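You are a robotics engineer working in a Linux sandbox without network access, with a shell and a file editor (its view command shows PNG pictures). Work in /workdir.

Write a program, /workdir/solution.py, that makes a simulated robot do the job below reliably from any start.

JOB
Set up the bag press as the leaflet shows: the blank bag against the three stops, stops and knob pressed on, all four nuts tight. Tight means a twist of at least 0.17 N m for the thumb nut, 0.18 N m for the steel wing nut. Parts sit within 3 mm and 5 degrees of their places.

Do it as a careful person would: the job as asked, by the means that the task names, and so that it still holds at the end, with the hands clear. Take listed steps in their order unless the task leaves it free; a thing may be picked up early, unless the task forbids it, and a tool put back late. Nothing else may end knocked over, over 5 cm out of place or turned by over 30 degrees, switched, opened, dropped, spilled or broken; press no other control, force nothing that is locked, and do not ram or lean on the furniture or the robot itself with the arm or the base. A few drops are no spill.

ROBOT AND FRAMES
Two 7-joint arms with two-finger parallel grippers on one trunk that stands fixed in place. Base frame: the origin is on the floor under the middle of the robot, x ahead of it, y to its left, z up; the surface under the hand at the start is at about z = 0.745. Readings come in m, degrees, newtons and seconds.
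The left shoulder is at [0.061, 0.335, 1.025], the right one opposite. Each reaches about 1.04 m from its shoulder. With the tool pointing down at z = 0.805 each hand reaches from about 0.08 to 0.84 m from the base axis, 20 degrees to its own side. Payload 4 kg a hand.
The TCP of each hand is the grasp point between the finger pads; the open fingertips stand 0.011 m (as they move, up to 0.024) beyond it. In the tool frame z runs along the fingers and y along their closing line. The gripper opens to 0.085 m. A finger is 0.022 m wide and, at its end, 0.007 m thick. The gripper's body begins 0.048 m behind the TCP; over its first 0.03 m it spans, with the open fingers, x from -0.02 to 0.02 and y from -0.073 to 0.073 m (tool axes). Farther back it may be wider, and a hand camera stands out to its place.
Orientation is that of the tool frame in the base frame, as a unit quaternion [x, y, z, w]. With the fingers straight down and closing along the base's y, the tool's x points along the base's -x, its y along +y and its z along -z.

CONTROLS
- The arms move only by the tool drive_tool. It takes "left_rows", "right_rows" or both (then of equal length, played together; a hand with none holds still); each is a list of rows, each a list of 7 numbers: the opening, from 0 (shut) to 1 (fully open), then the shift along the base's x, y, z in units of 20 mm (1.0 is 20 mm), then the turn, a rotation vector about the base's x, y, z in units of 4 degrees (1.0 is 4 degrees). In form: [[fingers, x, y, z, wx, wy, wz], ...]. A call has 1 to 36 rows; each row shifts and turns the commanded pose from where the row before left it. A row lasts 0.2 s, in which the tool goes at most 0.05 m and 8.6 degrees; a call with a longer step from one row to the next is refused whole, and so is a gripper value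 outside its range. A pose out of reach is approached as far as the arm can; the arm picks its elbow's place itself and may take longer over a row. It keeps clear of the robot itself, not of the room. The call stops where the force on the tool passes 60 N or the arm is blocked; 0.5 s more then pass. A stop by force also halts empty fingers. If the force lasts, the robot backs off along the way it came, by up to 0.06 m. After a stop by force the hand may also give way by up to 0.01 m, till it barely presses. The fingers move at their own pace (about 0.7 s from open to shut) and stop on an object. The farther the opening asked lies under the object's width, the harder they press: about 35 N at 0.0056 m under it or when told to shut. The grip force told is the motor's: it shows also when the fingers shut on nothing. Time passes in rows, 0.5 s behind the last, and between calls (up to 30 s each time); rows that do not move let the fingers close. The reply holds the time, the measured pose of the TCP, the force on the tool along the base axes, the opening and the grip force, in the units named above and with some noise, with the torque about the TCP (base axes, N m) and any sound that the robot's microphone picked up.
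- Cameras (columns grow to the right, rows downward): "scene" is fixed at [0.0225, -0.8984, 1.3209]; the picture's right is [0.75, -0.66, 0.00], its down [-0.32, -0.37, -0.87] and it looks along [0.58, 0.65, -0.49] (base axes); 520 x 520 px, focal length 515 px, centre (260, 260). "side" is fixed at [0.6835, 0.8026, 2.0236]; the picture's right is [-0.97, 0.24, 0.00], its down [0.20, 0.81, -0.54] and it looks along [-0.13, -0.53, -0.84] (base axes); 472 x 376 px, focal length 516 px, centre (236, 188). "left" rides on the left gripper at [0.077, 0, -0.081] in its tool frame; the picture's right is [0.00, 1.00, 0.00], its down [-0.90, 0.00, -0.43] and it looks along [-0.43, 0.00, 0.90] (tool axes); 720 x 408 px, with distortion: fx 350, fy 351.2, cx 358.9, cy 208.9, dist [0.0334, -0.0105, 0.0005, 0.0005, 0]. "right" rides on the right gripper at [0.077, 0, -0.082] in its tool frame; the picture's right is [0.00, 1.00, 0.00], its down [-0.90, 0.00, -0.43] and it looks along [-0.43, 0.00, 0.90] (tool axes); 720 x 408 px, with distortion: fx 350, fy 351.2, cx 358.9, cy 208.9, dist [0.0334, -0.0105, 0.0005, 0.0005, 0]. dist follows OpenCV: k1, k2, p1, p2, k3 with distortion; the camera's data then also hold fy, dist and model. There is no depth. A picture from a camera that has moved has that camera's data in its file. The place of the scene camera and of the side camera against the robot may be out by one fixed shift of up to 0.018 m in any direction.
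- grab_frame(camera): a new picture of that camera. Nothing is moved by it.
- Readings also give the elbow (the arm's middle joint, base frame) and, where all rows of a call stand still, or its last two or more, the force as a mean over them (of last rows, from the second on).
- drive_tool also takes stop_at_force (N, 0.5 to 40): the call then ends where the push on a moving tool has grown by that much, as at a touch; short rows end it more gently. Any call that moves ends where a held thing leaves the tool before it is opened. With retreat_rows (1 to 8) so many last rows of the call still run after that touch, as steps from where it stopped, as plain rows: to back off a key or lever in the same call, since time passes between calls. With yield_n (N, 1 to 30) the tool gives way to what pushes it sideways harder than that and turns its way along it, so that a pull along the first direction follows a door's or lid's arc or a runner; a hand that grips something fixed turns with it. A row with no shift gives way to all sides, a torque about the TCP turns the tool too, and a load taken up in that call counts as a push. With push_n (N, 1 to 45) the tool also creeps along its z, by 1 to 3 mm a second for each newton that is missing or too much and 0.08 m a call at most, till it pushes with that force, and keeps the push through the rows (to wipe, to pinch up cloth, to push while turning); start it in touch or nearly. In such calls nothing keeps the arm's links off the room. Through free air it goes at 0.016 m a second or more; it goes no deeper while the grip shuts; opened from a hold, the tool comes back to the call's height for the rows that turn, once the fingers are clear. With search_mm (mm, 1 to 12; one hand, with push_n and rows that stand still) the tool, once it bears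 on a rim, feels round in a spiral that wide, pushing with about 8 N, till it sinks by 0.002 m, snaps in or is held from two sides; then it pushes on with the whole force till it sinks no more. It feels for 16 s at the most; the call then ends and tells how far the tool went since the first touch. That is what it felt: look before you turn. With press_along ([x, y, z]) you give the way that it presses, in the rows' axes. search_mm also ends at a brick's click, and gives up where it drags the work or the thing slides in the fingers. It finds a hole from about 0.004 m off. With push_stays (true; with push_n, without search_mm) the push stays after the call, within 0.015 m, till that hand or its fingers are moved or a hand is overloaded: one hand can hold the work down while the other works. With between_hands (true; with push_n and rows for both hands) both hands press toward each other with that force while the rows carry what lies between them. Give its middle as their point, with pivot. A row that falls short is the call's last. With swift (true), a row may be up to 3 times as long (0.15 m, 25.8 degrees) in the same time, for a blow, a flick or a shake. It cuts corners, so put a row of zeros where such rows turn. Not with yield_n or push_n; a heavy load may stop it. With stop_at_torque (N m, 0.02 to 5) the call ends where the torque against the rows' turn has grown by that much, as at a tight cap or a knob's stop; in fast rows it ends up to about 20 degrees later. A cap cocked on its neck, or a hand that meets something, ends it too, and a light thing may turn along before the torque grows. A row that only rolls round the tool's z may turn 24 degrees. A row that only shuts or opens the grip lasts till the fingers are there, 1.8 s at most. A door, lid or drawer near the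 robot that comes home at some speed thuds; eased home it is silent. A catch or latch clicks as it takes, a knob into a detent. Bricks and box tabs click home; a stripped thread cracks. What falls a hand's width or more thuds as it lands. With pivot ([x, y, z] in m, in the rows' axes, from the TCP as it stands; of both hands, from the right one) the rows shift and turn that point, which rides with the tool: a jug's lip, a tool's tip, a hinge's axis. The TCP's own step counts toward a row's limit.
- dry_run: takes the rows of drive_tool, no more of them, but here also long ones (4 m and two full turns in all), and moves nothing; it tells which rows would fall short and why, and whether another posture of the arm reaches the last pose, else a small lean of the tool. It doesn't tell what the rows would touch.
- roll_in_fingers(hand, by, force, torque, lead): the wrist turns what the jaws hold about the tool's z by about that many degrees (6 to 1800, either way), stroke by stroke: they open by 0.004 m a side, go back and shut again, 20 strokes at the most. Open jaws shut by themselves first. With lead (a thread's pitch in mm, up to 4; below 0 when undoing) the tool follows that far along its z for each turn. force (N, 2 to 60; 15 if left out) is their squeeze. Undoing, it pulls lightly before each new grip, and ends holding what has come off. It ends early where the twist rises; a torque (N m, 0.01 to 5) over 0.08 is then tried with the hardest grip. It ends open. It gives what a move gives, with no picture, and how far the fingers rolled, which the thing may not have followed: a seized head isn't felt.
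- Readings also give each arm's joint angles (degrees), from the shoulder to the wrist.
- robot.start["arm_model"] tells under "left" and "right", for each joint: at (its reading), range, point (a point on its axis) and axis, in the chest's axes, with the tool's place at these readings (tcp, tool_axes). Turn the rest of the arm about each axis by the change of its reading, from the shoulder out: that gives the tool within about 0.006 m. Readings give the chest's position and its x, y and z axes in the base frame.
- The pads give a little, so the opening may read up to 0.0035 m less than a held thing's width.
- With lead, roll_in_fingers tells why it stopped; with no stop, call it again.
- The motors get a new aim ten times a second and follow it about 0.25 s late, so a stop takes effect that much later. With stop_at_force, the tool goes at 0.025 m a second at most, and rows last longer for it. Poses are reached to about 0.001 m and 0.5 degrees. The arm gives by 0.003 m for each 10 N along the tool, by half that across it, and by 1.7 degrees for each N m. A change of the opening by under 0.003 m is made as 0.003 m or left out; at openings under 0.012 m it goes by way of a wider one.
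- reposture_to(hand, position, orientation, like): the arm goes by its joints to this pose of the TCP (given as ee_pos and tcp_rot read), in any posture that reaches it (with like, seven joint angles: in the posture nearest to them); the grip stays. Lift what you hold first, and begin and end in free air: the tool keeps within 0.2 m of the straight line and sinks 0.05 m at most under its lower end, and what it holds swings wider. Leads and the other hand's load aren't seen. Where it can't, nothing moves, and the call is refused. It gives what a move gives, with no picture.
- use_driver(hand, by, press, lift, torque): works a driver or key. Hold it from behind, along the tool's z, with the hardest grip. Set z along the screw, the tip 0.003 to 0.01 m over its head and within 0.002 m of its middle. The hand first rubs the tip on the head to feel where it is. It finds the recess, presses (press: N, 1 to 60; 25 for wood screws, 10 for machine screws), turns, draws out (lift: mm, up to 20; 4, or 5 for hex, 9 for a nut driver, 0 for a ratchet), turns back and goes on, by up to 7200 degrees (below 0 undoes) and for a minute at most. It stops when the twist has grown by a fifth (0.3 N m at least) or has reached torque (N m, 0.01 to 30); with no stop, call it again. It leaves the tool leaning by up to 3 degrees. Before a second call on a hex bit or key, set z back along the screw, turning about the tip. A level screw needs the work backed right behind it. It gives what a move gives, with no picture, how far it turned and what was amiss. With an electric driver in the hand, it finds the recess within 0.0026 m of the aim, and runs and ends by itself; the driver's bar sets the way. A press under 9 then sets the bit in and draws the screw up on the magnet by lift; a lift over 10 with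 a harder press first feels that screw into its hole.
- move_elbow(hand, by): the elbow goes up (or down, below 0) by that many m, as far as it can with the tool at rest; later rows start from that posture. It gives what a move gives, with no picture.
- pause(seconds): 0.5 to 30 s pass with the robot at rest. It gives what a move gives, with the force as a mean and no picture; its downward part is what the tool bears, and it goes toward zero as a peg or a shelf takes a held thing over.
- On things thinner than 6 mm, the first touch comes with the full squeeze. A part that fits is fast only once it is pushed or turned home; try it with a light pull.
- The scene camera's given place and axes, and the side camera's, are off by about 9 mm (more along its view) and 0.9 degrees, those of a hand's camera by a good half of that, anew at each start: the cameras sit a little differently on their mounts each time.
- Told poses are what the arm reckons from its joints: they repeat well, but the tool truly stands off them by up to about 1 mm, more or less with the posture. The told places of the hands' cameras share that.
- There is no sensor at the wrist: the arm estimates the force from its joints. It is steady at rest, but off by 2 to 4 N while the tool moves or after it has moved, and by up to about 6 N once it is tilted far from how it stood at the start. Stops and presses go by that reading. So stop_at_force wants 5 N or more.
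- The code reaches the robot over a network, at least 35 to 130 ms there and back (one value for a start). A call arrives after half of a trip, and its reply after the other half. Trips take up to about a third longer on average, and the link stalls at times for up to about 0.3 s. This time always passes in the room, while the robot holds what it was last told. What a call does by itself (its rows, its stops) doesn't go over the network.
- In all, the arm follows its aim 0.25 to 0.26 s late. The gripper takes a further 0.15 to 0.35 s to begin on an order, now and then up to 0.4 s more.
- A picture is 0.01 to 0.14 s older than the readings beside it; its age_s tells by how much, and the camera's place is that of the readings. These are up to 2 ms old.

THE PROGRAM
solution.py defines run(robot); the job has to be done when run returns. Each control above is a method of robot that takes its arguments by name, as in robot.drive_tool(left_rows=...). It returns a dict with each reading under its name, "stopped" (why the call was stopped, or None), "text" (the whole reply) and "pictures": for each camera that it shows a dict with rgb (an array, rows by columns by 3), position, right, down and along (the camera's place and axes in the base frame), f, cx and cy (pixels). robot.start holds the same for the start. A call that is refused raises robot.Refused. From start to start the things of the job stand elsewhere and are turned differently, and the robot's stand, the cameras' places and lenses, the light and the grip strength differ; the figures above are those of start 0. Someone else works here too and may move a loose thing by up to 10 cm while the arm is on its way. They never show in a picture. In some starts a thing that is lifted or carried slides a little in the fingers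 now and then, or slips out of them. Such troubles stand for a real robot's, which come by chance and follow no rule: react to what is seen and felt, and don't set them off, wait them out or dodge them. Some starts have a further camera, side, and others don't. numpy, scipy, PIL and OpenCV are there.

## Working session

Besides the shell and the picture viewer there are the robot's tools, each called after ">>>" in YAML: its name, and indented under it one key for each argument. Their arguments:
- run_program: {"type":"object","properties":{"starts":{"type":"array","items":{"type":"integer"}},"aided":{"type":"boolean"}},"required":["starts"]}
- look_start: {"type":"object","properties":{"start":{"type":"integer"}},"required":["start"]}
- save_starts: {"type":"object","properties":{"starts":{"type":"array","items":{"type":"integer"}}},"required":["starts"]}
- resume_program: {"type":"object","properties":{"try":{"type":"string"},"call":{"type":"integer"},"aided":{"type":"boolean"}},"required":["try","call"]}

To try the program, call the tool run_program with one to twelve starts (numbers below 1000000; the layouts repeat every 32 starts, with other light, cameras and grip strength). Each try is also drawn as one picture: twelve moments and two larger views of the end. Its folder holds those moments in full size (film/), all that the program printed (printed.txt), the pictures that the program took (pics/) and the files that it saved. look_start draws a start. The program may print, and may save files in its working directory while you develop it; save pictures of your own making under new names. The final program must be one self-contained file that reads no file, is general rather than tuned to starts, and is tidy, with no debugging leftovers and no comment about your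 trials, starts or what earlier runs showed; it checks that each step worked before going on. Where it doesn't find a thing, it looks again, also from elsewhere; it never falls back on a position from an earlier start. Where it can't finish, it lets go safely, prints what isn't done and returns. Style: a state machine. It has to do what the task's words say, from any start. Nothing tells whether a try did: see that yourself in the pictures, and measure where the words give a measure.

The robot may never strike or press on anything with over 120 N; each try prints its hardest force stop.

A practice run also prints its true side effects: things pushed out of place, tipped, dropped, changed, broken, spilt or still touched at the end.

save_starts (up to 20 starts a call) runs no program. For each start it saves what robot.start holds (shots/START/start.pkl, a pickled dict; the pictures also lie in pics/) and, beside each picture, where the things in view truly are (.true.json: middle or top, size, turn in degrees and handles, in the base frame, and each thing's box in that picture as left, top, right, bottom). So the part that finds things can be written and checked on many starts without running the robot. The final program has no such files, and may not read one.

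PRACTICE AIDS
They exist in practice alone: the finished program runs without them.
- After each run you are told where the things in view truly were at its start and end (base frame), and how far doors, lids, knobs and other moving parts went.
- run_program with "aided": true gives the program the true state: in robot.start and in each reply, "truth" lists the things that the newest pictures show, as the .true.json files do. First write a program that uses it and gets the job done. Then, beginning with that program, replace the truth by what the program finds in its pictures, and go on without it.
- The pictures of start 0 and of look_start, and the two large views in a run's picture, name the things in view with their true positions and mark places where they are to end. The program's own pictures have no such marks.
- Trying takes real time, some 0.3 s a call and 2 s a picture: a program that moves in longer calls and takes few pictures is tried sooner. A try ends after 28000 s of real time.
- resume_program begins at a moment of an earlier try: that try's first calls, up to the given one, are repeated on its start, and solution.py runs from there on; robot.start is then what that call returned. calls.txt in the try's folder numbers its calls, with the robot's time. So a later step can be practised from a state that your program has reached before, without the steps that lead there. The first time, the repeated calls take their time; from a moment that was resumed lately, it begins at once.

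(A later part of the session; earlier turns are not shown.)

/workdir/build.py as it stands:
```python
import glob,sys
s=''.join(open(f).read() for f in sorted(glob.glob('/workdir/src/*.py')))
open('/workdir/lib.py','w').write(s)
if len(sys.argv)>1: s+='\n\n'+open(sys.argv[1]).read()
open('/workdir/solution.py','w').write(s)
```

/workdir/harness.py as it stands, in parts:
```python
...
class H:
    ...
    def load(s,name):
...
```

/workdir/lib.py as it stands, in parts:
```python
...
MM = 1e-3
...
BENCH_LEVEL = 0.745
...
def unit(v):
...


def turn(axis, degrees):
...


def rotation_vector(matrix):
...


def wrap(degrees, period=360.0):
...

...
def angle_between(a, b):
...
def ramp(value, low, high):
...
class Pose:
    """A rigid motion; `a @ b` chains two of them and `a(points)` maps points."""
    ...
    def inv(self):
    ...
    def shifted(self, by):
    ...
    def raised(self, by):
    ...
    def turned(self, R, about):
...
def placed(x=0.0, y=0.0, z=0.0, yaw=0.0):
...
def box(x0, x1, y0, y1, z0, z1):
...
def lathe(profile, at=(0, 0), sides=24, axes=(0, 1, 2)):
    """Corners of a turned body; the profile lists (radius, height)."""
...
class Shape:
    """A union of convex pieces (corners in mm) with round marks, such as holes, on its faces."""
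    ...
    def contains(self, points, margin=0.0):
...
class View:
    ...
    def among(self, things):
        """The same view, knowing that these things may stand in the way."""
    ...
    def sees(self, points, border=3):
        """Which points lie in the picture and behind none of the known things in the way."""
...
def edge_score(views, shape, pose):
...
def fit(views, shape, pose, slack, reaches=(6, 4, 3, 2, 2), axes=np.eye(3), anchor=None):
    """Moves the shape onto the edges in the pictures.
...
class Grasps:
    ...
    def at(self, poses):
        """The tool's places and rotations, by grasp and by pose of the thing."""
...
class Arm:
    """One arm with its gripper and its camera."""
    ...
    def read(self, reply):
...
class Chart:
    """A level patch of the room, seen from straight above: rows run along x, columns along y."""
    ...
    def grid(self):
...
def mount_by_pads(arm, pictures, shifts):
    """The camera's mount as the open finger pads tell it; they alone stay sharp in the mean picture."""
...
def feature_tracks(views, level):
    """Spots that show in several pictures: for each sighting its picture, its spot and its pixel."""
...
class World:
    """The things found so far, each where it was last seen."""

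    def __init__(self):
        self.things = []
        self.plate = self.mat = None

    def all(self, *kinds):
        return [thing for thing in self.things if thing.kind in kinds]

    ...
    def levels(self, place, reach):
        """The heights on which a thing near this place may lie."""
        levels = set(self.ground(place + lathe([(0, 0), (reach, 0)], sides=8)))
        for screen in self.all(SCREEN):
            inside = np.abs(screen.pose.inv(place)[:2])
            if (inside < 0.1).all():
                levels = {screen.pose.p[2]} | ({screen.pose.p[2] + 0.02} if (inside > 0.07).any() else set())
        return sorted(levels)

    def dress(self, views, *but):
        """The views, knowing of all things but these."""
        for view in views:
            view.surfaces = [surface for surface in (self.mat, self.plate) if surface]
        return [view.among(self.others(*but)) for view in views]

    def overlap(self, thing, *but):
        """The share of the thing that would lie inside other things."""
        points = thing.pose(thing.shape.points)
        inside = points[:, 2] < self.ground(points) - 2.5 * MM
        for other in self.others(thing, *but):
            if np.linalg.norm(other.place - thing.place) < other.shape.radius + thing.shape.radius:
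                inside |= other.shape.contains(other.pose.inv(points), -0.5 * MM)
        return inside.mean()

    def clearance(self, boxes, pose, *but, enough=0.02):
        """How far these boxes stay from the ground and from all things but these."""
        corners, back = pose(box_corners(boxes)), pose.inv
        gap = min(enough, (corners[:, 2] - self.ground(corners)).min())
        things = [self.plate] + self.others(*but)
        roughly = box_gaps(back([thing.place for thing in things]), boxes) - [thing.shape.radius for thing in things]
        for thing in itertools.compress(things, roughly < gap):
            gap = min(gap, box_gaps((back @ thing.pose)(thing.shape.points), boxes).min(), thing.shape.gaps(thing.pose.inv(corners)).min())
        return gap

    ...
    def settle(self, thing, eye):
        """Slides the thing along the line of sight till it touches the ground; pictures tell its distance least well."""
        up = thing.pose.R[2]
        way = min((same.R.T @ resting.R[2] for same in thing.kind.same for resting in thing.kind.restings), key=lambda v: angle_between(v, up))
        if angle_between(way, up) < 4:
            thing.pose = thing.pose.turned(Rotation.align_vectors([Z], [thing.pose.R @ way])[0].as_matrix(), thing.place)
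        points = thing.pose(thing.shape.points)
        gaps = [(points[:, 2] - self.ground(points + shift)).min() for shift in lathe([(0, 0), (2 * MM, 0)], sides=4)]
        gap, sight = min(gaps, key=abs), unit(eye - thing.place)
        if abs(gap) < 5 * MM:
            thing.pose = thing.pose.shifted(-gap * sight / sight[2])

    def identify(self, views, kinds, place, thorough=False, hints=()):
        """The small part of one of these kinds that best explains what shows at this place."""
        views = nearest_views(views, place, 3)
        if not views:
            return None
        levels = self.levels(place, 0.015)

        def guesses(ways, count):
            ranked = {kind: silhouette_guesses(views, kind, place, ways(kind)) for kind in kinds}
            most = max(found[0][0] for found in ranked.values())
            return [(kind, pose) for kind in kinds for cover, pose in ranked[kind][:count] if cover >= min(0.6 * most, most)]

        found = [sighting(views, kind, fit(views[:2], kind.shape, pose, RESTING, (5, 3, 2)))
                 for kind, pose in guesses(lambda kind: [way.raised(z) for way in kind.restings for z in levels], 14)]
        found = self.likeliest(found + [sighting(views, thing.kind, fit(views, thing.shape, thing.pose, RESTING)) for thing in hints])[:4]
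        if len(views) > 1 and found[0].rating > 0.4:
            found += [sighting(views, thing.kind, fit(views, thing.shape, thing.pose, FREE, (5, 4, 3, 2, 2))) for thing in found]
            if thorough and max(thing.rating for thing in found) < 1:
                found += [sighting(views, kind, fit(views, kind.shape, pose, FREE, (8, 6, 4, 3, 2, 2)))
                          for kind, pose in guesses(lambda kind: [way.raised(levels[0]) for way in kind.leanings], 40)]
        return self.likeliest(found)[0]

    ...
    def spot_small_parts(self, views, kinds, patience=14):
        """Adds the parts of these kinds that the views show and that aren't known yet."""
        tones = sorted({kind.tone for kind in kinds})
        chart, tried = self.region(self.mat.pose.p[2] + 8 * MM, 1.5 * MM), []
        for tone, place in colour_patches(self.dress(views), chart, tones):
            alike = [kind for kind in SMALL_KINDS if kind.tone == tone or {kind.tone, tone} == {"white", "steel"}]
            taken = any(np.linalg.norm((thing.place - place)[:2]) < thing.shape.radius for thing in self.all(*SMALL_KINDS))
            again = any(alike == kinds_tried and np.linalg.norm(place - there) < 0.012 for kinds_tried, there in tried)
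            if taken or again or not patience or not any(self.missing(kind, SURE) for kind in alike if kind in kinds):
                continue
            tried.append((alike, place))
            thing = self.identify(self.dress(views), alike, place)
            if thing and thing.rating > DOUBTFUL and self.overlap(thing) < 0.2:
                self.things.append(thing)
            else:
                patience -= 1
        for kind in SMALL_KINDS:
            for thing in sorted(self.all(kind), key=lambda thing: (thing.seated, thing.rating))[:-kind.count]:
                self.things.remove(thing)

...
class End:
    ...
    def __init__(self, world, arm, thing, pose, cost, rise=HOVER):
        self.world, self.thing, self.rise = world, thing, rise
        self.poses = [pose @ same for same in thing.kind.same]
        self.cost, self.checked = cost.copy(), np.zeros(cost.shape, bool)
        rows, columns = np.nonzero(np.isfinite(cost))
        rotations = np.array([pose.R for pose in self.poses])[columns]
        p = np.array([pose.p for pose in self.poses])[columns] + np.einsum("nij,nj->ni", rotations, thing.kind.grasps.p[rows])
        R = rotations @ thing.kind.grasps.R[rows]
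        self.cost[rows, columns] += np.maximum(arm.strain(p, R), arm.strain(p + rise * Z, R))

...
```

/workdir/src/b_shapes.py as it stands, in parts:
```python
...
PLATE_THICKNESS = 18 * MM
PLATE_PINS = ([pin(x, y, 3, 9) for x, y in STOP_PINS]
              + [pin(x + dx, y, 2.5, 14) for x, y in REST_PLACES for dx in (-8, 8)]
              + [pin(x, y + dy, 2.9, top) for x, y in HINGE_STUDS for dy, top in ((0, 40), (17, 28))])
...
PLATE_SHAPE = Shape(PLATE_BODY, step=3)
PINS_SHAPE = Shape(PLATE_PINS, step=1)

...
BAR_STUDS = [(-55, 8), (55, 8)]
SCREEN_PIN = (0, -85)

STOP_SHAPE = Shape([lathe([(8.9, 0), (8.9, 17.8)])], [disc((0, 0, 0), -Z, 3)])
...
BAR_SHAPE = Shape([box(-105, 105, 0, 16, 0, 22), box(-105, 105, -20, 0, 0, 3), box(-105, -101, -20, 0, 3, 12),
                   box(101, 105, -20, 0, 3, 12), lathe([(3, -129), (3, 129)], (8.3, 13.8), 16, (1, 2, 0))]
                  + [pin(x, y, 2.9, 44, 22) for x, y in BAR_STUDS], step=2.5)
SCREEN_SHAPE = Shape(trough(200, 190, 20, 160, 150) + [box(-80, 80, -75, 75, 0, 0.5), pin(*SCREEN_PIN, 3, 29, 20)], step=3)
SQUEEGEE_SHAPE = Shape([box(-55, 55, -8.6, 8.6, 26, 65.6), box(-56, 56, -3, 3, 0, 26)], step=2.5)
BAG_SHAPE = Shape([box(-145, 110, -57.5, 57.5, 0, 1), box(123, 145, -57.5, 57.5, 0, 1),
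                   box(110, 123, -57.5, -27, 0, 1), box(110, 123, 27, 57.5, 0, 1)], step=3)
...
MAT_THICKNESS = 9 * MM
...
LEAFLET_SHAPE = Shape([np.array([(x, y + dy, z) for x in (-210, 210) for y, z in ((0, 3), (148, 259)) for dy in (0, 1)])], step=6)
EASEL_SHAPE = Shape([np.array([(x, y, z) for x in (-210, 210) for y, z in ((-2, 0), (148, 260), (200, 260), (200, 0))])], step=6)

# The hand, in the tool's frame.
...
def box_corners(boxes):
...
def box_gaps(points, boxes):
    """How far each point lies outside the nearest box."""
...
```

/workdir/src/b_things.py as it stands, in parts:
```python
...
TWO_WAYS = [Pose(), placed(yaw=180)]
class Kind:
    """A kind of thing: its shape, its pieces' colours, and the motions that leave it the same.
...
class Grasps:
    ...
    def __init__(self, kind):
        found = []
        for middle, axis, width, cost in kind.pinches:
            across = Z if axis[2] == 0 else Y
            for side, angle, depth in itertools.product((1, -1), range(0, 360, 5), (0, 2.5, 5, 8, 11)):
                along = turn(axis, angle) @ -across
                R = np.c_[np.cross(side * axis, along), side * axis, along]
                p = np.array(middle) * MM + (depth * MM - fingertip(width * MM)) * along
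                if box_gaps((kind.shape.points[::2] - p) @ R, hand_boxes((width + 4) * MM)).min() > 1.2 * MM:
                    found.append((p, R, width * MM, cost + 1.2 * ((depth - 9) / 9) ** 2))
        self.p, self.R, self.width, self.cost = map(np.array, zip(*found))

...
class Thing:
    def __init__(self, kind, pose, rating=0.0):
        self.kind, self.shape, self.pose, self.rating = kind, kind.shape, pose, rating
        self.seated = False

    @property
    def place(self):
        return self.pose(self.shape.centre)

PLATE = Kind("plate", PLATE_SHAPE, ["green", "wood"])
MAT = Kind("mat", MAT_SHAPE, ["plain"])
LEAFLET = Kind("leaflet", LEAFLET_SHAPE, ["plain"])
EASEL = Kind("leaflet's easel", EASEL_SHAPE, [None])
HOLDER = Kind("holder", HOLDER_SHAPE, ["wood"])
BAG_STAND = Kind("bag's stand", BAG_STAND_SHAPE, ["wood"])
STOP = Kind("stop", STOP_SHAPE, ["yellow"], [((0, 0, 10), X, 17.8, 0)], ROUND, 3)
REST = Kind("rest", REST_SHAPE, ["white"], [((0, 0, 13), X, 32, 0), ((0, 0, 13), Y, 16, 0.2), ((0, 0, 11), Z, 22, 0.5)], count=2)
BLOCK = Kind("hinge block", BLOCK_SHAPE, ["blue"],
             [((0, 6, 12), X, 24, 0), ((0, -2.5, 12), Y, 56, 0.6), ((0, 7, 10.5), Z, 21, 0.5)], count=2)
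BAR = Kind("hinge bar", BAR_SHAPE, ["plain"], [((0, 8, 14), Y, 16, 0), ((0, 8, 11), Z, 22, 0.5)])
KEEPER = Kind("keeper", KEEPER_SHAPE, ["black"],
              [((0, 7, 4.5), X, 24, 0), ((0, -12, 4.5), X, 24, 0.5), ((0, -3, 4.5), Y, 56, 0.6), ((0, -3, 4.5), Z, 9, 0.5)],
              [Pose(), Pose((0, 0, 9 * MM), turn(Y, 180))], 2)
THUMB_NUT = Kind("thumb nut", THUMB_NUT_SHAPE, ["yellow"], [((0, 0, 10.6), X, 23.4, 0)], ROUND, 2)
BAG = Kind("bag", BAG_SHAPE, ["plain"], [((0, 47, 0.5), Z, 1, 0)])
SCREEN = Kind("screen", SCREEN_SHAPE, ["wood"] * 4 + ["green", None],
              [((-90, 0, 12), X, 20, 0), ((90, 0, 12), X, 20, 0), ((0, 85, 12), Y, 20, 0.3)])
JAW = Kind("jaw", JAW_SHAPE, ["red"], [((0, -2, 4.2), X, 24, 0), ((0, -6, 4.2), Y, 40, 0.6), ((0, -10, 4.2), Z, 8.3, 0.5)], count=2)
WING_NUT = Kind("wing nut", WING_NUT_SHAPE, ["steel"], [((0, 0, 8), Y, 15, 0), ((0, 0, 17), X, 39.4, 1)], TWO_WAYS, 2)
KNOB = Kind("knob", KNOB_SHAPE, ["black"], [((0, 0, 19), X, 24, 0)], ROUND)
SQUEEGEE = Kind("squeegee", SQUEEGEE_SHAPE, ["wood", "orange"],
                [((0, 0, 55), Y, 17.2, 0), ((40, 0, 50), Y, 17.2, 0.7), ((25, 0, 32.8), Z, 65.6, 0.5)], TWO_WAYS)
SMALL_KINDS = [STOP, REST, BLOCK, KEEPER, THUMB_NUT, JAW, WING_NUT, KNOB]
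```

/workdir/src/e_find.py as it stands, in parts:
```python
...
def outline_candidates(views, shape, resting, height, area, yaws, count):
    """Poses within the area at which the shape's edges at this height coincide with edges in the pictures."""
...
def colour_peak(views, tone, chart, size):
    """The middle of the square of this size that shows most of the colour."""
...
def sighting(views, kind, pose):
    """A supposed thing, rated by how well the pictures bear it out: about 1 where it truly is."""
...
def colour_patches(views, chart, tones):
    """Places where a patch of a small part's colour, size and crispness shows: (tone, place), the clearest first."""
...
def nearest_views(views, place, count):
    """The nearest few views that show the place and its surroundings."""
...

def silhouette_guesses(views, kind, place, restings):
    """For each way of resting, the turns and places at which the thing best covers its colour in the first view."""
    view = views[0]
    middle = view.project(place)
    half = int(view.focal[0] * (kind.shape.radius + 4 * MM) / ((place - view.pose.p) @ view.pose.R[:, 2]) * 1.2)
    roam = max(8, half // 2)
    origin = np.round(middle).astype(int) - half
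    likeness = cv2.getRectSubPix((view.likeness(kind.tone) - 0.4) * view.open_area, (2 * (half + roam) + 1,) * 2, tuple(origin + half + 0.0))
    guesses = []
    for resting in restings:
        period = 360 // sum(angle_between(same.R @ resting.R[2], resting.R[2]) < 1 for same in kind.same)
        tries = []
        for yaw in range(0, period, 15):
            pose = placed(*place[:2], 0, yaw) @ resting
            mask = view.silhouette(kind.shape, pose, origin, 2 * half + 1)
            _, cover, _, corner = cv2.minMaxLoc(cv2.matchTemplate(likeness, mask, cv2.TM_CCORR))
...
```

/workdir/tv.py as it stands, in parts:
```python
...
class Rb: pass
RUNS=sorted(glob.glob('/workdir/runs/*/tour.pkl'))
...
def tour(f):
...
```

```bash
cd /workdir && python3 - <<'EOF'
s=open('src/b_shapes.py').read()
s=s.replace('''PINS_SHAPE = Shape(PLATE_PINS, step=1)''','''PINS_SHAPE = Shape(PLATE_PINS, step=2)''')
s=s.replace('''SCREEN_PIN = (0, -85)
''','''BAR_PINS = [pin(x, y, 2.9, 44, 22) for x, y in BAR_STUDS]
SCREEN_PINS = [pin(0, -85, 3, 29, 20)]
''')
s=s.replace('''(1, 2, 0))]
                  + [pin(x, y, 2.9, 44, 22) for x, y in BAR_STUDS], step=2.5)''','''(1, 2, 0))] + BAR_PINS, step=2.5)''')
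s=s.replace('''[box(-80, 80, -75, 75, 0, 0.5), pin(*SCREEN_PIN, 3, 29, 20)], step=3)''','''[box(-80, 80, -75, 75, 0, 0.5)] + SCREEN_PINS, step=3)''')
s=s.replace('''EASEL_SHAPE = Shape([np.array([(x, y, z) for x in (-210, 210) for y, z in ((-2, 0), (148, 260), (200, 260), (200, 0))])], step=6)
''','''EASEL_SHAPE = Shape([np.array([(x, y, z) for x in (-210, 210) for y, z in ((-2, 0), (148, 260), (200, 260), (200, 0))])], step=6)
''')
open('src/b_shapes.py','w').write(s)

s=open('src/b_things.py').read()
s=s.replace('''            across = Z if axis[2] == 0 else Y
''','''            across = Z if axis[2] == 0 else np.cross(axis, X)
''')
s=s.replace('''PLATE = Kind("plate", PLATE_SHAPE, ["green", "wood"])
''','''PLATE = Kind("plate", PLATE_SHAPE, ["green", "wood"])
PINS = Kind("plate's pins", PINS_SHAPE, [None])
''')
s=s.replace('''BAG = Kind("bag", BAG_SHAPE, ["plain"], [((0, 47, 0.5), Z, 1, 0)])''','''BAG = Kind("bag", BAG_SHAPE, ["plain"], [((x, 47, 0.5), turn(X, skew) @ Z, 4, abs(x) / 150 + abs(skew) / 4)
                                         for x in (-80, -40, 0, 40) for skew in (0, 4, 8)])''')
s=s.replace('''        self.seated = False

''','''        self.seated = False
        self.evidence = 0.0

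''')
open('src/b_things.py','w').write(s)

s=open('src/e_find.py').read()
s=s.replace('''def silhouette_guesses''','''def clearest_views(views, shape, pose, count):
    """The few views that show most of the shape from nearest."""
    points = pose(shape.points[::max(1, len(shape.points) // 60)])
    shares = np.array([view.sees(points).mean() for view in views])
    merits = shares / [np.linalg.norm(view.pose.p - pose(shape.centre)) for view in views]
    return [views[i] for i in np.argsort(-merits)[:count] if shares[i] > 0.15]


def silhouette_guesses''')
s=s.rstrip('\n')+'\n'
open('src/e_find.py','w').write(s)
EOF
cat > src/f_world.py <<'EOF'


# ---------------------------------------------------------------- what is known of the bench

RESTING, FREE = (6, 6, 0.8, 0.7, 0.7, 15), (6, 6, 5, 15, 15, 15)
DOUBTFUL, SURE = 0.6, 0.85
BENCH = (-590, 590, -215, 385)
PINS_OF = {PLATE: PLATE_PINS, BAR: BAR_PINS, SCREEN: SCREEN_PINS}


def best(things):
    return max(things, key=lambda thing: thing.rating, default=None)


def nearest_resting(kind, pose):
    """The resting that is most like this pose, and the thing's own direction that points up in it."""
    ways = [(resting, same.R.T @ resting.R[2]) for resting in kind.restings for same in kind.same]
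    return min(ways, key=lambda way: angle_between(way[1], pose.R[2]))


@functools.cache
def pins_near(base, x, y):
    """The shape of the base's pins round this spot (m), or None."""
    pins = [pin for pin in PINS_OF[base] if np.hypot(*(pin[:, :2].mean(0) * MM - (x, y))) < 0.02]
    return Shape(pins, step=0.7) if pins else None


class World:
    """The things found so far, each where it was last seen."""

    def __init__(self):
        self.things = []
        self.plate = self.mat = None

    def all(self, *kinds):
        return [thing for thing in self.things if thing.kind in kinds]

    def one(self, kind):
        return self.plate if kind is PLATE else self.all(kind)[0]

    def loose(self, kind):
        return [thing for thing in self.all(kind) if not thing.seated]

    def others(self, *things):
        return [thing for thing in self.things if thing not in things]

    def forget(self, *things):
        self.things = self.others(*things)

    def missing(self, kind, least):
        return sum(thing.rating >= least or thing.seated for thing in self.all(kind)) < kind.count

    def area(self, x0, x1, y0, y1, z, cell):
        """A chart of this part of the bench, given in mm in the plate's frame."""
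        corners = self.plate.pose(box(x0, x1, y0, y1, 0, 0) * MM)
        return Chart(corners.min(0), corners.max(0), z, cell)

    def ground(self, points, *but):
        """The height of the bench, the mat, the plate or the screen under the points."""
        level = np.full(len(points), self.plate.pose.p[2] - PLATE_THICKNESS - MAT_THICKNESS)
        for surface in (self.mat, self.plate):
            inside = (np.abs(surface.pose.inv(points)[:, :2]) < surface.shape.corners[:, :2].max(0)).all(1)
            level[inside] = surface.pose.p[2]
        for screen in self.all(SCREEN):
            if screen not in but and screen.pose.tilt < 5:
                beyond_mesh = (np.abs(screen.pose.inv(points)[:, :2]) - (0.08, 0.075)).max(1)
                level = np.where(beyond_mesh < 0.02, screen.pose.p[2] + 0.02 * (beyond_mesh > 0), level)
        return level

    def levels(self, place, reach):
        """The heights on which a thing near this place may lie."""
        return sorted(set(self.ground(place + lathe([(0, 0), (reach, 0)], sides=8))))

    def dress(self, views, *but):
        """The views, knowing of all things but these."""
        for view in views:
            view.surfaces = [surface for surface in (self.mat, self.plate) if surface]
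        return [view.among(self.others(*but)) for view in views]

    def overlap(self, thing, *but):
        """The share of the thing that would lie inside other things."""
        points = thing.pose(thing.shape.points)
        inside = points[:, 2] < self.ground(points, thing, *but) - 2.5 * MM
        for other in self.others(thing, *but):
            if np.linalg.norm(other.place - thing.place) < other.shape.radius + thing.shape.radius:
                inside |= other.shape.contains(other.pose.inv(points), -0.5 * MM)
        return inside.mean()

    def clearance(self, boxes, pose, *but, enough=0.02):
        """How far these boxes stay from the ground and from all things but these."""
        corners, back = pose(box_corners(boxes)), pose.inv
        gap = min(enough, (corners[:, 2] - self.ground(corners, *self.all(SCREEN))).min())
        things = [self.plate] + self.others(*but)
        roughly = box_gaps(back([thing.place for thing in things]), boxes) - [thing.shape.radius for thing in things]
        for thing in itertools.compress(things, roughly < gap):
            gap = min(gap, box_gaps((back @ thing.pose)(thing.shape.points), boxes).min(),
                      thing.shape.gaps(thing.pose.inv(corners)).min())
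        return gap

    def free_spots(self, thing, wishes):
        """For each wished place, a level spot near it with room for the thing."""
        chart = self.area(*BENCH, 0, 5 * MM)
        level = self.ground(chart.grid.reshape(-1, 3), *self.all(SCREEN)).reshape(chart.shape).astype(np.float32)
        free = ((cv2.dilate(level, None) == cv2.erode(level, None)) & (level > self.mat.pose.p[2] - MM)).astype(np.uint8)
        for other in self.others(thing):
            for piece in other.shape.pieces:
                cells = (other.pose(piece)[:, :2] - chart.low) / chart.cell
                cv2.fillConvexPoly(free, cv2.convexHull(np.round(cells[:, ::-1]).astype(np.int32)), 0)
        room = cv2.distanceTransform(free, cv2.DIST_L2, 3) * chart.cell - min(thing.shape.radius, 0.05)
        costs = [np.linalg.norm(chart.grid[..., :2] - wish[:2], axis=2) / 0.1 + 3 * ramp(room, 0.06, 0.01) + 9 * (room < 0.01)
                 for wish in wishes]
        cells = {np.unravel_index(cost.argmin(), chart.shape) for cost in costs}
        return [np.r_[chart.grid[cell][:2], level[cell]] for cell in sorted(cells)]

    # ------------------------------------------------------------ small parts

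    def likeliest(self, sightings):
        """The sightings in order: first the one that is best borne out, explains most, and lies as things do."""
        most = max(thing.evidence for thing in sightings) + 1

        def likelihood(thing):
            resting, up = nearest_resting(thing.kind, thing.pose)
            on_a_step = len(self.levels(thing.place, thing.shape.radius)) > 1
            propped = ramp(angle_between(up, thing.pose.R[2]), 2, 6) * (0.03 if on_a_step else 0.1)
            return (thing.rating + 0.3 * np.log((thing.evidence + 1) / most) + 0.08 * (resting is thing.kind.restings[0])
                    - propped - self.overlap(thing))

        return sorted(sightings, key=likelihood, reverse=True)

    def settle(self, thing, eye):
        """Slides the thing along the line of sight till it touches the ground; pictures tell its distance least well."""
        up = nearest_resting(thing.kind, thing.pose)[1]
        if angle_between(up, thing.pose.R[2]) < 4 and thing.kind in SMALL_KINDS:
            thing.pose = thing.pose.turned(Rotation.align_vectors([Z], [thing.pose.R @ up])[0].as_matrix(), thing.place)
        points = thing.pose(thing.shape.points)
        gaps = [(points[:, 2] - self.ground(points + shift, thing)).min() for shift in lathe([(0, 0), (2 * MM, 0)], sides=4)]
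        gap, sight = min(gaps, key=abs), unit(eye - thing.place)
        if abs(gap) < 5 * MM:
            thing.pose = thing.pose.shifted(-gap * sight / sight[2])

    def identify(self, views, kinds, place, thorough=False, hints=()):
        """The small part of one of these kinds that best explains what shows at this place."""
        views = nearest_views(views, place, 3)
        if not views:
            return None
        levels = self.levels(place, 0.015)

        def guesses(ways, count):
            ranked = {kind: silhouette_guesses(views, kind, place, ways(kind)) for kind in kinds}
            most = max(found[0][0] for found in ranked.values())
            return [(kind, pose) for kind in kinds for cover, pose in ranked[kind][:count] if cover >= min(0.6 * most, most)]

        found = [sighting(views, kind, fit(views[:2], kind.shape, pose, RESTING, (5, 3, 2)))
                 for kind, pose in guesses(lambda kind: [way.raised(z) for way in kind.restings for z in levels], 14)]
        found += [sighting(views, thing.kind, fit(views, thing.shape, thing.pose, RESTING)) for thing in hints]
        found = self.likeliest(found)[:4]
        if len(views) > 1 and found[0].rating > 0.4:
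            found += [sighting(views, thing.kind, fit(views, thing.shape, thing.pose, FREE, (5, 4, 3, 2, 2))) for thing in found]
            if thorough and best(found).rating < 1:
                found += [sighting(views, kind, fit(views, kind.shape, pose, FREE, (8, 6, 4, 3, 2, 2)))
                          for kind, pose in guesses(lambda kind: [way.raised(levels[0]) for way in kind.leanings], 40)]
        return self.likeliest(found)[0]

    def spot_small_parts(self, views, kinds, patience=14):
        """Adds the parts of these kinds that the views show and that aren't known yet."""
        tones = sorted({kind.tone for kind in kinds})
        chart, tried = self.area(*BENCH, self.mat.pose.p[2] + 8 * MM, 1.5 * MM), []
        flat = [thing for thing in self.all(BAG, SCREEN) if thing.seated]
        for tone, place in colour_patches(self.dress(views, *flat), chart, tones):
            alike = [kind for kind in SMALL_KINDS if kind.tone == tone or {kind.tone, tone} == {"white", "steel"}]
            taken = any(np.linalg.norm((thing.place - place)[:2]) < thing.shape.radius for thing in self.all(*SMALL_KINDS))
            again = any(alike == kinds_tried and np.linalg.norm(place - there) < 0.012 for kinds_tried, there in tried)
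            if taken or again or not patience or not any(self.missing(kind, SURE) for kind in alike if kind in kinds):
                continue
            tried.append((alike, place))
            thing = self.identify(self.dress(views, *flat), alike, np.r_[place[:2], self.ground(place[None])[0] + 8 * MM])
            if thing and thing.rating > DOUBTFUL and self.overlap(thing) < 0.2:
                self.things.append(thing)
            else:
                patience -= 1
        for kind in SMALL_KINDS:
            self.forget(*sorted(self.all(kind), key=lambda thing: (thing.seated, thing.rating))[:-kind.count])

    # ------------------------------------------------------------ large things

    def sight_large(self, views, kind, restings, area, yaws, count=4):
        """The best sighting of a large thing that rests in one of these ways within the area."""
        views, found = self.dress(views), []
        for resting in restings:
            points = resting(kind.shape.points)
            lengths = np.array([np.sum(np.abs(points[:, 2] - z) < 2 * MM) for z in points[:, 2]])
            height = points[lengths > 0.5 * lengths.max(), 2].max()
            middle = resting.inv(points[np.abs(points[:, 2] - height) < 2 * MM].mean(0))
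            for pose in outline_candidates(views, kind.shape, resting, height, area, yaws, count):
                near = clearest_views(views, kind.shape, pose, 4 if kind.shape.radius < 0.2 else len(views))
                for flip in (0, 180) if np.ptp(yaws) > 150 and kind is not SCREEN else (0,):
                    start = pose.turned(turn(Z, flip), pose(middle))
                    found.append(sighting(near, kind, fit(near, kind.shape, start, (8, 8, 2, 1, 1, 3), (8, 5, 3, 2, 2))))
        return best(found)

    def pin_score(self, views, screen, pose):
        """How well the views show the screen's pin where this pose puts it."""
        pin = pins_near(SCREEN, *SCREEN_PINS[0][:, :2].mean(0) * MM)
        views = clearest_views(self.dress(views, screen), pin, pose, 4)
        return edge_score(views, pin, fit(views, pin, pose, (1, 1, 0.3, 0.01, 0.01, 0.01), (3, 2)))

    def spot_large(self, views, kind, all_ways=False):
        """Adds this large loose thing if the views show it."""
        if kind is BAG:
            yaw = round(self.plate.pose.yaw)
            restings, yaws = [Pose((0, 0, 0.061), turn(X, 93))], range(yaw - 30, yaw + 31, 2)
        else:
            restings = kind.restings if all_ways or kind is SQUEEGEE else kind.restings[:1]
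            yaws = range(0, 180, 2 if kind.shape.radius > 0.1 else 4)
        levels = (self.mat.pose.p[2], self.plate.pose.p[2]) if all_ways else (self.mat.pose.p[2],)
        found = [self.sight_large(views, kind, restings, self.area(*BENCH, z, 2.5 * MM), yaws) for z in levels]
        thing = best(thing for thing in found if thing and self.overlap(thing) < 0.15)
        if thing and thing.rating > DOUBTFUL:
            if kind is SCREEN:
                thing.pose = max((thing.pose @ way for way in TWO_WAYS), key=lambda pose: self.pin_score(views, thing, pose))
            self.things.append(thing)

    def spot_plate(self, views):
        """Finds the plate roughly; till the mat and the leaflet are found, all the room behind it counts as taken."""
        level = BENCH_LEVEL + MAT_THICKNESS
        middle = colour_peak(views, "green", Chart((0.1, -0.6), (1.1, 0.6), level + PLATE_THICKNESS, 6 * MM), 0.29)
        plate = self.sight_large(views, PLATE, [placed(z=PLATE_THICKNESS)],
                                 Chart(middle - 0.05, middle + 0.05, level, 3 * MM), range(-120, -59, 2))
        if plate and plate.rating > DOUBTFUL:
            self.plate = Thing(PLATE, placed(*plate.pose.p[:2], level + PLATE_THICKNESS, plate.pose.yaw))
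            self.mat = Thing(MAT, self.plate.pose.raised(-PLATE_THICKNESS))
            self.things = [Thing(EASEL, self.mat.pose @ placed(x, 0.17)) for x in (-0.05, 0.05)]

    def spot_fixtures(self, views):
        """Finds the plate exactly, the mat under it and the leaflet's easel behind it."""
        self.things = []
        self.plate.pose = fit(views, PLATE_SHAPE, self.plate.pose, (15, 15, 0.05, 0.005, 0.005, 2), (14, 8, 5, 3, 2, 2))
        self.plate.pose = placed(*self.plate.pose.p, self.plate.pose.yaw)
        level, yaw = self.mat.pose.p[2], round(self.plate.pose.yaw)
        mat = self.sight_large(views, MAT, [placed(z=MAT_THICKNESS)],
                               self.area(-200, 200, -150, 200, level - MAT_THICKNESS, 3 * MM), range(yaw - 6, yaw + 7))
        self.mat.pose = placed(*mat.pose.p[:2], level, mat.pose.yaw)
        starts = [self.plate.pose @ placed(x * MM, y * MM, -PLATE_THICKNESS) for x in range(-200, 201, 20) for y in range(170, 300, 25)]
        near = clearest_views(views, LEAFLET_SHAPE, starts[len(starts) // 2], 4)
        leaflet = best(sighting(near, LEAFLET, fit(near, LEAFLET_SHAPE, start, (20, 20, 1, 0.3, 0.3, 4), (14, 8, 4))) for start in starts)
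        self.things = [Thing(PINS, self.plate.pose), Thing(EASEL, leaflet.pose)]
        return min(mat.rating, leaflet.rating) > DOUBTFUL

    def spot_loose_things(self, views, kinds, all_ways=False):
        """Adds what is missing of these kinds, the large ones first."""
        for kind in (BAG, SCREEN, BAR, SQUEEGEE, HOLDER):
            if kind in kinds and not self.all(kind):
                self.spot_large(views, kind, all_ways)
                if kind is BAG and self.all(BAG):
                    bag = self.one(BAG)
                    self.forget(*self.all(BAG_STAND))
                    foot = bag.pose((0, -0.0575, 0))
                    self.things.append(Thing(BAG_STAND, placed(*foot[:2], self.mat.pose.p[2], bag.pose.yaw)))
        if set(kinds) & set(SMALL_KINDS):
            self.spot_small_parts(views, [kind for kind in kinds if kind in SMALL_KINDS])
EOF
python3 build.py; cat > tmp/l4.py <<'EOF'
from tv import *
import time,sys
NAMES={'screen rest':REST,'hinge block':BLOCK,'hinge keeper':KEEPER,'clamp jaw':JAW,'register stop':STOP,'thumb nut':THUMB_NUT,'flat paper bag':BAG,'small printing screen':SCREEN,'hinge bar':BAR,'small squeegee':SQUEEGEE}
for run in RUNS:
    n,V,T,P=tour(run); t=time.time()
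    if len(sys.argv)>1 and str(n) not in sys.argv: continue
    A=V['left']+V['right']
    w=World(); w.spot_plate(V['left'][:2]+V['right'][:2]); ok=w.spot_fixtures(A)
    w.spot_loose_things(A,[BAG,SCREEN,BAR,SQUEEGEE,HOLDER]+SMALL_KINDS)
    out=[]
    for q in T:
        k=NAMES.get(q['name'])
        if not k: continue
        m=min(w.all(k),key=lambda x:np.linalg.norm(x.place-q['centre']),default=None)
        if m is None: out.append('NO '+k.name); continue
        e=np.linalg.norm(m.place-q['centre'])*1e3; dy=wrap(m.pose.yaw-q['yaw'],360/len(k.same)) if len(k.same)<3 else 0
        if e>4.5 or abs(dy)>4 or m.rating<.75: out.append(f'{k.name} e{e:.0f} dy{dy:.0f} r{m.rating:.2f} t{m.pose.tilt:.0f}/{q["tilt"]}')
    sc=w.one(SCREEN)
    print(n,round(time.time()-t),ok,np.round((P.inv@w.plate.pose).p*1e3,1),len(w.all(*SMALL_KINDS)),len(w.all(HOLDER)),[round(w.pin_score(A,sc,sc.pose@x),2) for x in TWO_WAYS],[(x.kind.name[:4],round(float(x.rating),2),round(x.pose.tilt)) for x in w.all(WING_NUT,KNOB)],out,flush=True)
EOF
./py tmp/l4.py
```

```text
64 51 True [ 0.3  1.  -0.2] 14 1 [np.float64(0.68), np.float64(0.02)] [('knob', 1.18, 4), ('wing', 1.02, 123), ('wing', 0.99, 0)] ['rest e244 dy124 r1.19 t0/0', 'NO bag', 'stop e61 dy0 r1.05 t2/0', 'stop e161 dy0 r1.05 t2/0']
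68 41 True [ 1.2  2.4 -0. ] 16 0 [np.float64(0.58), np.float64(0.01)] [('knob', 1.18, 5), ('wing', 0.98, 90), ('wing', 1.08, 91)] ['rest e256 dy175 r0.86 t123/0']
74 45 True [ 0.5  0.1 -0. ] 16 1 [np.float64(0.55), np.float64(0.05)] [('knob', 1.13, 2), ('wing', 0.84, 90), ('wing', 1.05, 1)] ['screen e3 dy-0 r0.75 t0/0']
79 46 True [-1.4  0.  -0.1] 16 1 [np.float64(0.47), np.float64(0.04)] [('knob', 0.97, 0), ('wing', 0.89, 91), ('wing', 0.92, 0)] ['NO hinge bar', 'keeper e6 dy-4 r0.83 t12/20', 'screen e1 dy0 r0.62 t1/0']
85 42 True [-0.1  2.2 -0.1] 8 1 [np.float64(0.49), np.float64(0.01)] [('knob', 1.01, 4)] ['rest e182 dy-112 r1.01 t0/0', 'hinge block e57 dy-85 r1.06 t0/0', 'keeper e69 dy32 r0.91 t0/0', 'NO squeegee', 'NO stop', 'NO stop', 'NO stop', 'thumb nut e74 dy0 r0.77 t180/0']
87 38 True [-0.1  1.4 -0.1] 16 1 [np.float64(0.47), np.float64(0.01)] [('knob', 1.04, 2), ('wing', 0.93, 94), ('wing', 0.94, 89)] ['bag e11 dy-0 r0.88 t93/93', 'screen e1 dy0 r0.75 t0/0']
94 38 True [ 0.1  2.3 -0.1] 16 1 [np.float64(0.54), np.float64(0.03)] [('knob', 1.11, 0), ('wing', 0.87, 91), ('wing', 0.93, 91)] ['bag e431 dy-0 r0.90 t92/93']
95 38 True [ 0.9 -0.1 -0.1] 8 1 [np.float64(0.53), np.float64(0.03)] [('knob', 1.16, 1), ('wing', 0.61, 90), ('wing', 0.61, 90)] ['NO rest', 'NO rest', 'hinge block e120 dy24 r1.11 t0/0', 'screen e2 dy-0 r0.73 t0/0', 'NO jaw', 'NO jaw', 'squeegee e2 dy0 r0.68 t91/90', 'stop e45 dy0 r1.02 t2/0', 'stop e126 dy0 r1.02 t2/0']
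```

```bash
cd /workdir && cat > tmp/l5.py <<'EOF'
from tv import *
import time,sys
for run in RUNS:
    if not any('start'+a+'/' in run for a in sys.argv[1:]): continue
    n,V,T,P=tour(run); t=time.time()
    A=V['left']+V['right']
    w=World(); w.spot_plate(V['left'][:2]+V['right'][:2]); ok=w.spot_fixtures(A); print(n,'fixtures',round(time.time()-t))
    r=lambda t:f'{t.kind.name} {np.round((P.inv@t.pose).p*1e3).astype(int).tolist()} {(P.inv@t.pose).yaw:.0f}/{t.pose.tilt:.0f} {t.rating:.2f} ov{w.overlap(t):.2f}'
    sl=w.sight_large
    def spy(*a,**k):
        x=sl(*a,**k); print('  ',r(x),round(time.time()-t)); return x
    w.sight_large=spy
    idf=w.identify; L=[]
    def spy2(views,kinds,place,*a):
        x=idf(views,kinds,place,*a); L.append(f"{kinds[0].tone[:3]}{np.round(P.inv(place)[:2]*1e3).astype(int).tolist()}{x.rating if x else -1:.2f}".replace(' ','')); return x
    w.identify=spy2
    w.spot_loose_things(A,[BAG,SCREEN,BAR,SQUEEGEE,HOLDER]+SMALL_KINDS); print(' '.join(L),round(time.time()-t))
EOF
./py tmp/l5.py 64 85 95 79
```

```text
64 fixtures 8
   bag [-322, 159, 37] -0/93 0.91 ov0.17 10
   screen [-400, -74, -20] -172/0 0.93 ov0.07 13
   hinge bar [-312, 94, -20] 0/0 0.81 ov0.05 16
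   squeegee [479, 117, -15] 122/91 1.01 ov0.00 22
   holder [310, 154, -18] 180/0 1.09 ov0.00 25
red[351,-12]1.20 red[414,-12]1.14 yel[214,-77]1.16 bla[430,-149]1.18 yel[273,-77]1.22 bla[400,81]1.20 blu[303,220]1.27 blu[268,84]1.22 bla[372,216]1.19 whi[441,-105]1.19 yel[304,-174]1.16 yel[243,-177]1.05 yel[382,-95]1.03 whi[475,-35]1.02 whi[226,10]0.52 whi[-590,120]0.57 whi[-414,-78]0.63 whi[-348,-69]0.62 whi[-590,54]0.38 whi[-447,-84]0.66 whi[-590,153]-1.00 whi[339,-77]0.99 whi[460,367]0.51 whi[-590,-59]0.26 whi[-462,22]-1.00 whi[-126,-107]0.11 whi[-264,-212]0.29 whi[-392,156]0.34 whi[-147,132]0.39 whi[276,-62]0.28 47
79 fixtures 7
   bag [-321, 157, 45] 0/93 0.96 ov0.00 10
   screen [-313, -51, -18] -180/1 0.62 ov0.00 12
   hinge bar [151, -44, -22] -90/5 0.61 ov0.18 16
   squeegee [414, 188, -20] -163/2 0.87 ov0.00 23
   holder [310, 151, -17] -180/0 0.98 ov0.00 25
bla[368,-145]0.97 red[352,-14]1.12 red[413,-13]1.06 bla[466,-107]0.83 blu[439,113]1.17 blu[251,64]1.13 yel[272,-79]1.05 bla[215,121]1.31 yel[197,-133]1.10 yel[248,-163]1.07 yel[196,-68]1.23 yel[325,-110]0.90 whi[469,-17]0.89 whi[398,52]0.99 whi[176,13]0.86 whi[-427,229]0.49 bla[56,-134]0.40 whi[235,191]0.60 whi[-365,-47]0.51 bla[152,13]-1.00 whi[-260,-44]0.59 whi[-298,-46]0.62 whi[-590,7]0.58 bla[-53,-140]0.58 whi[338,-79]0.92 bla[-590,2]0.41 bla[-148,146]0.28 bla[-146,-146]0.44 bla[175,200]0.46 bla[277,-64]0.28 bla[229,385]0.53 bla[145,146]0.24 48
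85 fixtures 8
   bag [-320, 159, 43] 0/92 0.87 ov0.00 10
   screen [-344, -79, -19] 163/0 0.75 ov0.00 13
   hinge bar [-408, 77, -19] -180/2 0.89 ov0.00 16
   squeegee [335, 235, -24] -59/1 0.91 ov0.20 22
   holder [312, 154, -18] -0/1 0.89 ov0.00 25
red[351,-13]0.94 red[413,-12]0.97 yel[195,-115]1.19 whi[471,-114]1.01 whi[300,-39]1.01 bla[450,107]1.16 bla[399,168]1.19 blu[215,80]1.06 yel[327,-171]0.96 bla[404,-189]1.01 blu[195,8]1.12 blu[230,6]1.12 yel[266,-93]0.77 yel[264,-154]0.91 yel[212,-156]1.03 bla[462,140]1.15 whi[590,285]0.65 whi[-589,56]0.58 bla[-52,-135]0.46 whi[-325,-79]0.60 whi[-294,-87]0.61 bla[402,137]0.91 bla[56,-130]0.39 40
95 fixtures 7
   bag [-319, 158, 44] -0/93 0.90 ov0.00 9
   screen [-353, -63, -19] -91/0 0.73 ov0.00 12
   hinge bar [-305, 101, -18] 4/1 0.91 ov0.00 15
   squeegee [483, -98, -19] 102/91 0.68 ov0.00 22
   holder [310, 151, -18] 180/0 1.23 ov0.00 25
bla[431,-124]1.16 bla[441,154]1.36 blu[332,61]0.65 bla[449,50]1.30 blu[212,23]1.11 yel[215,-79]1.24 yel[237,-181]1.02 whi[-357,-10]0.46 whi[-358,-112]0.61 whi[77,-191]0.46 whi[461,370]0.57 red[351,-10]0.23 whi[-588,68]0.38 whi[-357,-46]0.33 yel[269,-94]0.51 yel[356,-148]0.43 yel[273,-152]0.49 red[414,-7]0.13 whi[-588,115]0.55 whi[59,-134]0.31 whi[242,-209]0.61 whi[-52,-140]0.21 40
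```

```bash
cd /workdir && cat > tmp/c5.py <<'EOF'
from tv import *
import time,sys
def heights(views,P):
    picture,spot,places=feature_tracks(views,.754)
    A=np.zeros((spot.max()+1,3,3)); b=np.zeros((spot.max()+1,3)); O=np.array([v.pose.p for v in views])[picture]; r=unit(places-O)
    M=np.eye(3)-r[:,:,None]*r[:,None,:]; np.add.at(A,spot,M); np.add.at(b,spot,np.einsum('nij,nj->ni',M,O))
    X_=np.linalg.solve(A+1e-9*np.eye(3),b[...,None])[...,0]; res=np.linalg.norm(np.einsum('nij,nj->ni',M,X_[spot]-O),axis=1)
    good=np.linalg.eigvalsh(A)[:,0]>.03; L=P.inv(X_)*1e3
    mat=good&(np.abs(L[:,0])>160)&(np.abs(L[:,0])<460)&(L[:,1]>-180)&(L[:,1]<140)&(np.abs(X_[:,2]-.754)<.008)
    return len(spot),mat.sum(),np.round(np.percentile(X_[mat,2]-.754,[25,50,75])*1e3,1) if mat.any() else None,round(np.median(res)*1e3,2)
for run in RUNS:
    n,V,T,P=tour(run); d=pickle.load(open(run,'rb')); rb=Rb(); rb.start=d['start']; M=pickle.load(open(run.replace('tour','mounts'),'rb'))
    for h in V:
        a=Arm(rb,h); a.mount=Pose(*M[h]); m,score=mount_by_pads(a,d['pics'][h][2:],[0])
        print(n,h,np.round(a.mount.p*1e3,1),np.round(rotation_vector(a.mount.R),2),round(score,2),round(a.opening*1e3,1),d['opening'][h],round(V[h][0].focal[0]),heights(V[h][2:],P))
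EOF
./py tmp/c5.py
```

```text
64 left [-3.5  1.1 -6.9] [0.14 0.12 0.09] 0.76 85.3 0.0853 350 (726, np.int64(126), array([-2.3, -1.1, -0.8]), np.float64(0.39))
64 right [  1.7  -0.6 -14.7] [ 0.28 -0.   -0.11] 0.8 85.3 0.0853 350 (275, np.int64(59), array([-1.5, -0.8,  0.5]), np.float64(0.39))
68 left [ 4.6 -3.2  7. ] [-0.04 -0.09 -0.58] 0.76 85.2 0.0852 350 (616, np.int64(103), array([-2.8, -2.6, -2.3]), np.float64(0.32))
68 right [-0.5 -0.6  6.3] [-0.51  0.23  0.38] 0.75 85.2 0.0852 350 (235, np.int64(63), array([-1.1, -0.6,  0.8]), np.float64(0.25))
74 left [-2.8 -1.7 -2.9] [-0.21 -0.41 -0.05] 0.79 85.1 0.0851 350 (517, np.int64(89), array([-0.2,  0.3,  0.5]), np.float64(0.84))
74 right [4.  1.8 1.4] [-0.6  -0.17 -0.32] 0.78 85.1 0.0851 350 (246, np.int64(44), array([-0.7,  0.2,  0.7]), np.float64(0.26))
79 left [ 3.  -3.4  3.5] [ 0.55  0.18 -0.07] 0.79 85.1 0.0851 350 (610, np.int64(88), array([1.3, 2. , 2.4]), np.float64(0.91))
79 right [-5.3 -1.3 -0.4] [-0.23 -0.42 -0.16] 0.76 85.1 0.0851 350 (255, np.int64(43), array([-1.2, -0.6,  1. ]), np.float64(0.54))
85 left [0.6 2.9 4.4] [-0.01 -0.29 -0.34] 0.74 85.3 0.0853 350 (616, np.int64(85), array([-2.8, -2.6, -1.7]), np.float64(0.49))
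85 right [-0.1 -5.1 -0.2] [-0.04  0.57  0.18] 0.58 85.3 0.0853 350 (319, np.int64(65), array([-6. , -5.1, -2.8]), np.float64(0.49))
87 left [ 3.3 -0.3  3. ] [-0.18 -0.02 -0.56] 0.77 85.3 0.0853 350 (807, np.int64(93), array([-2.7, -2.5, -2.1]), np.float64(0.6))
87 right [-0.1  4.8  1.3] [-0.21 -0.46  0.39] 0.75 85.3 0.0853 350 (254, np.int64(41), array([-0.7,  0.2,  0.9]), np.float64(0.29))
94 left [0.7 3.9 4.5] [ 0.38  0.08 -0.53] 0.74 85.2 0.0852 350 (565, np.int64(100), array([-0.1,  0.2,  1.1]), np.float64(0.41))
94 right [ 1.6  0.6 -5.6] [-0.16 -0.17 -0.04] 0.75 85.2 0.0852 350 (256, np.int64(51), array([-1.1, -0.4,  0.3]), np.float64(0.29))
95 left [-2.8 -0.3  9.8] [-0.17 -0.19  0.05] 0.77 85.2 0.0852 350 (596, np.int64(104), array([1.1, 1.4, 1.7]), np.float64(0.57))
95 right [-2.2 -9.6  0.4] [-0.22  0.53  0.07] 0.82 85.2 0.0852 350 (150, np.int64(21), array([-0.3,  0.5,  0.9]), np.float64(0.26))
```

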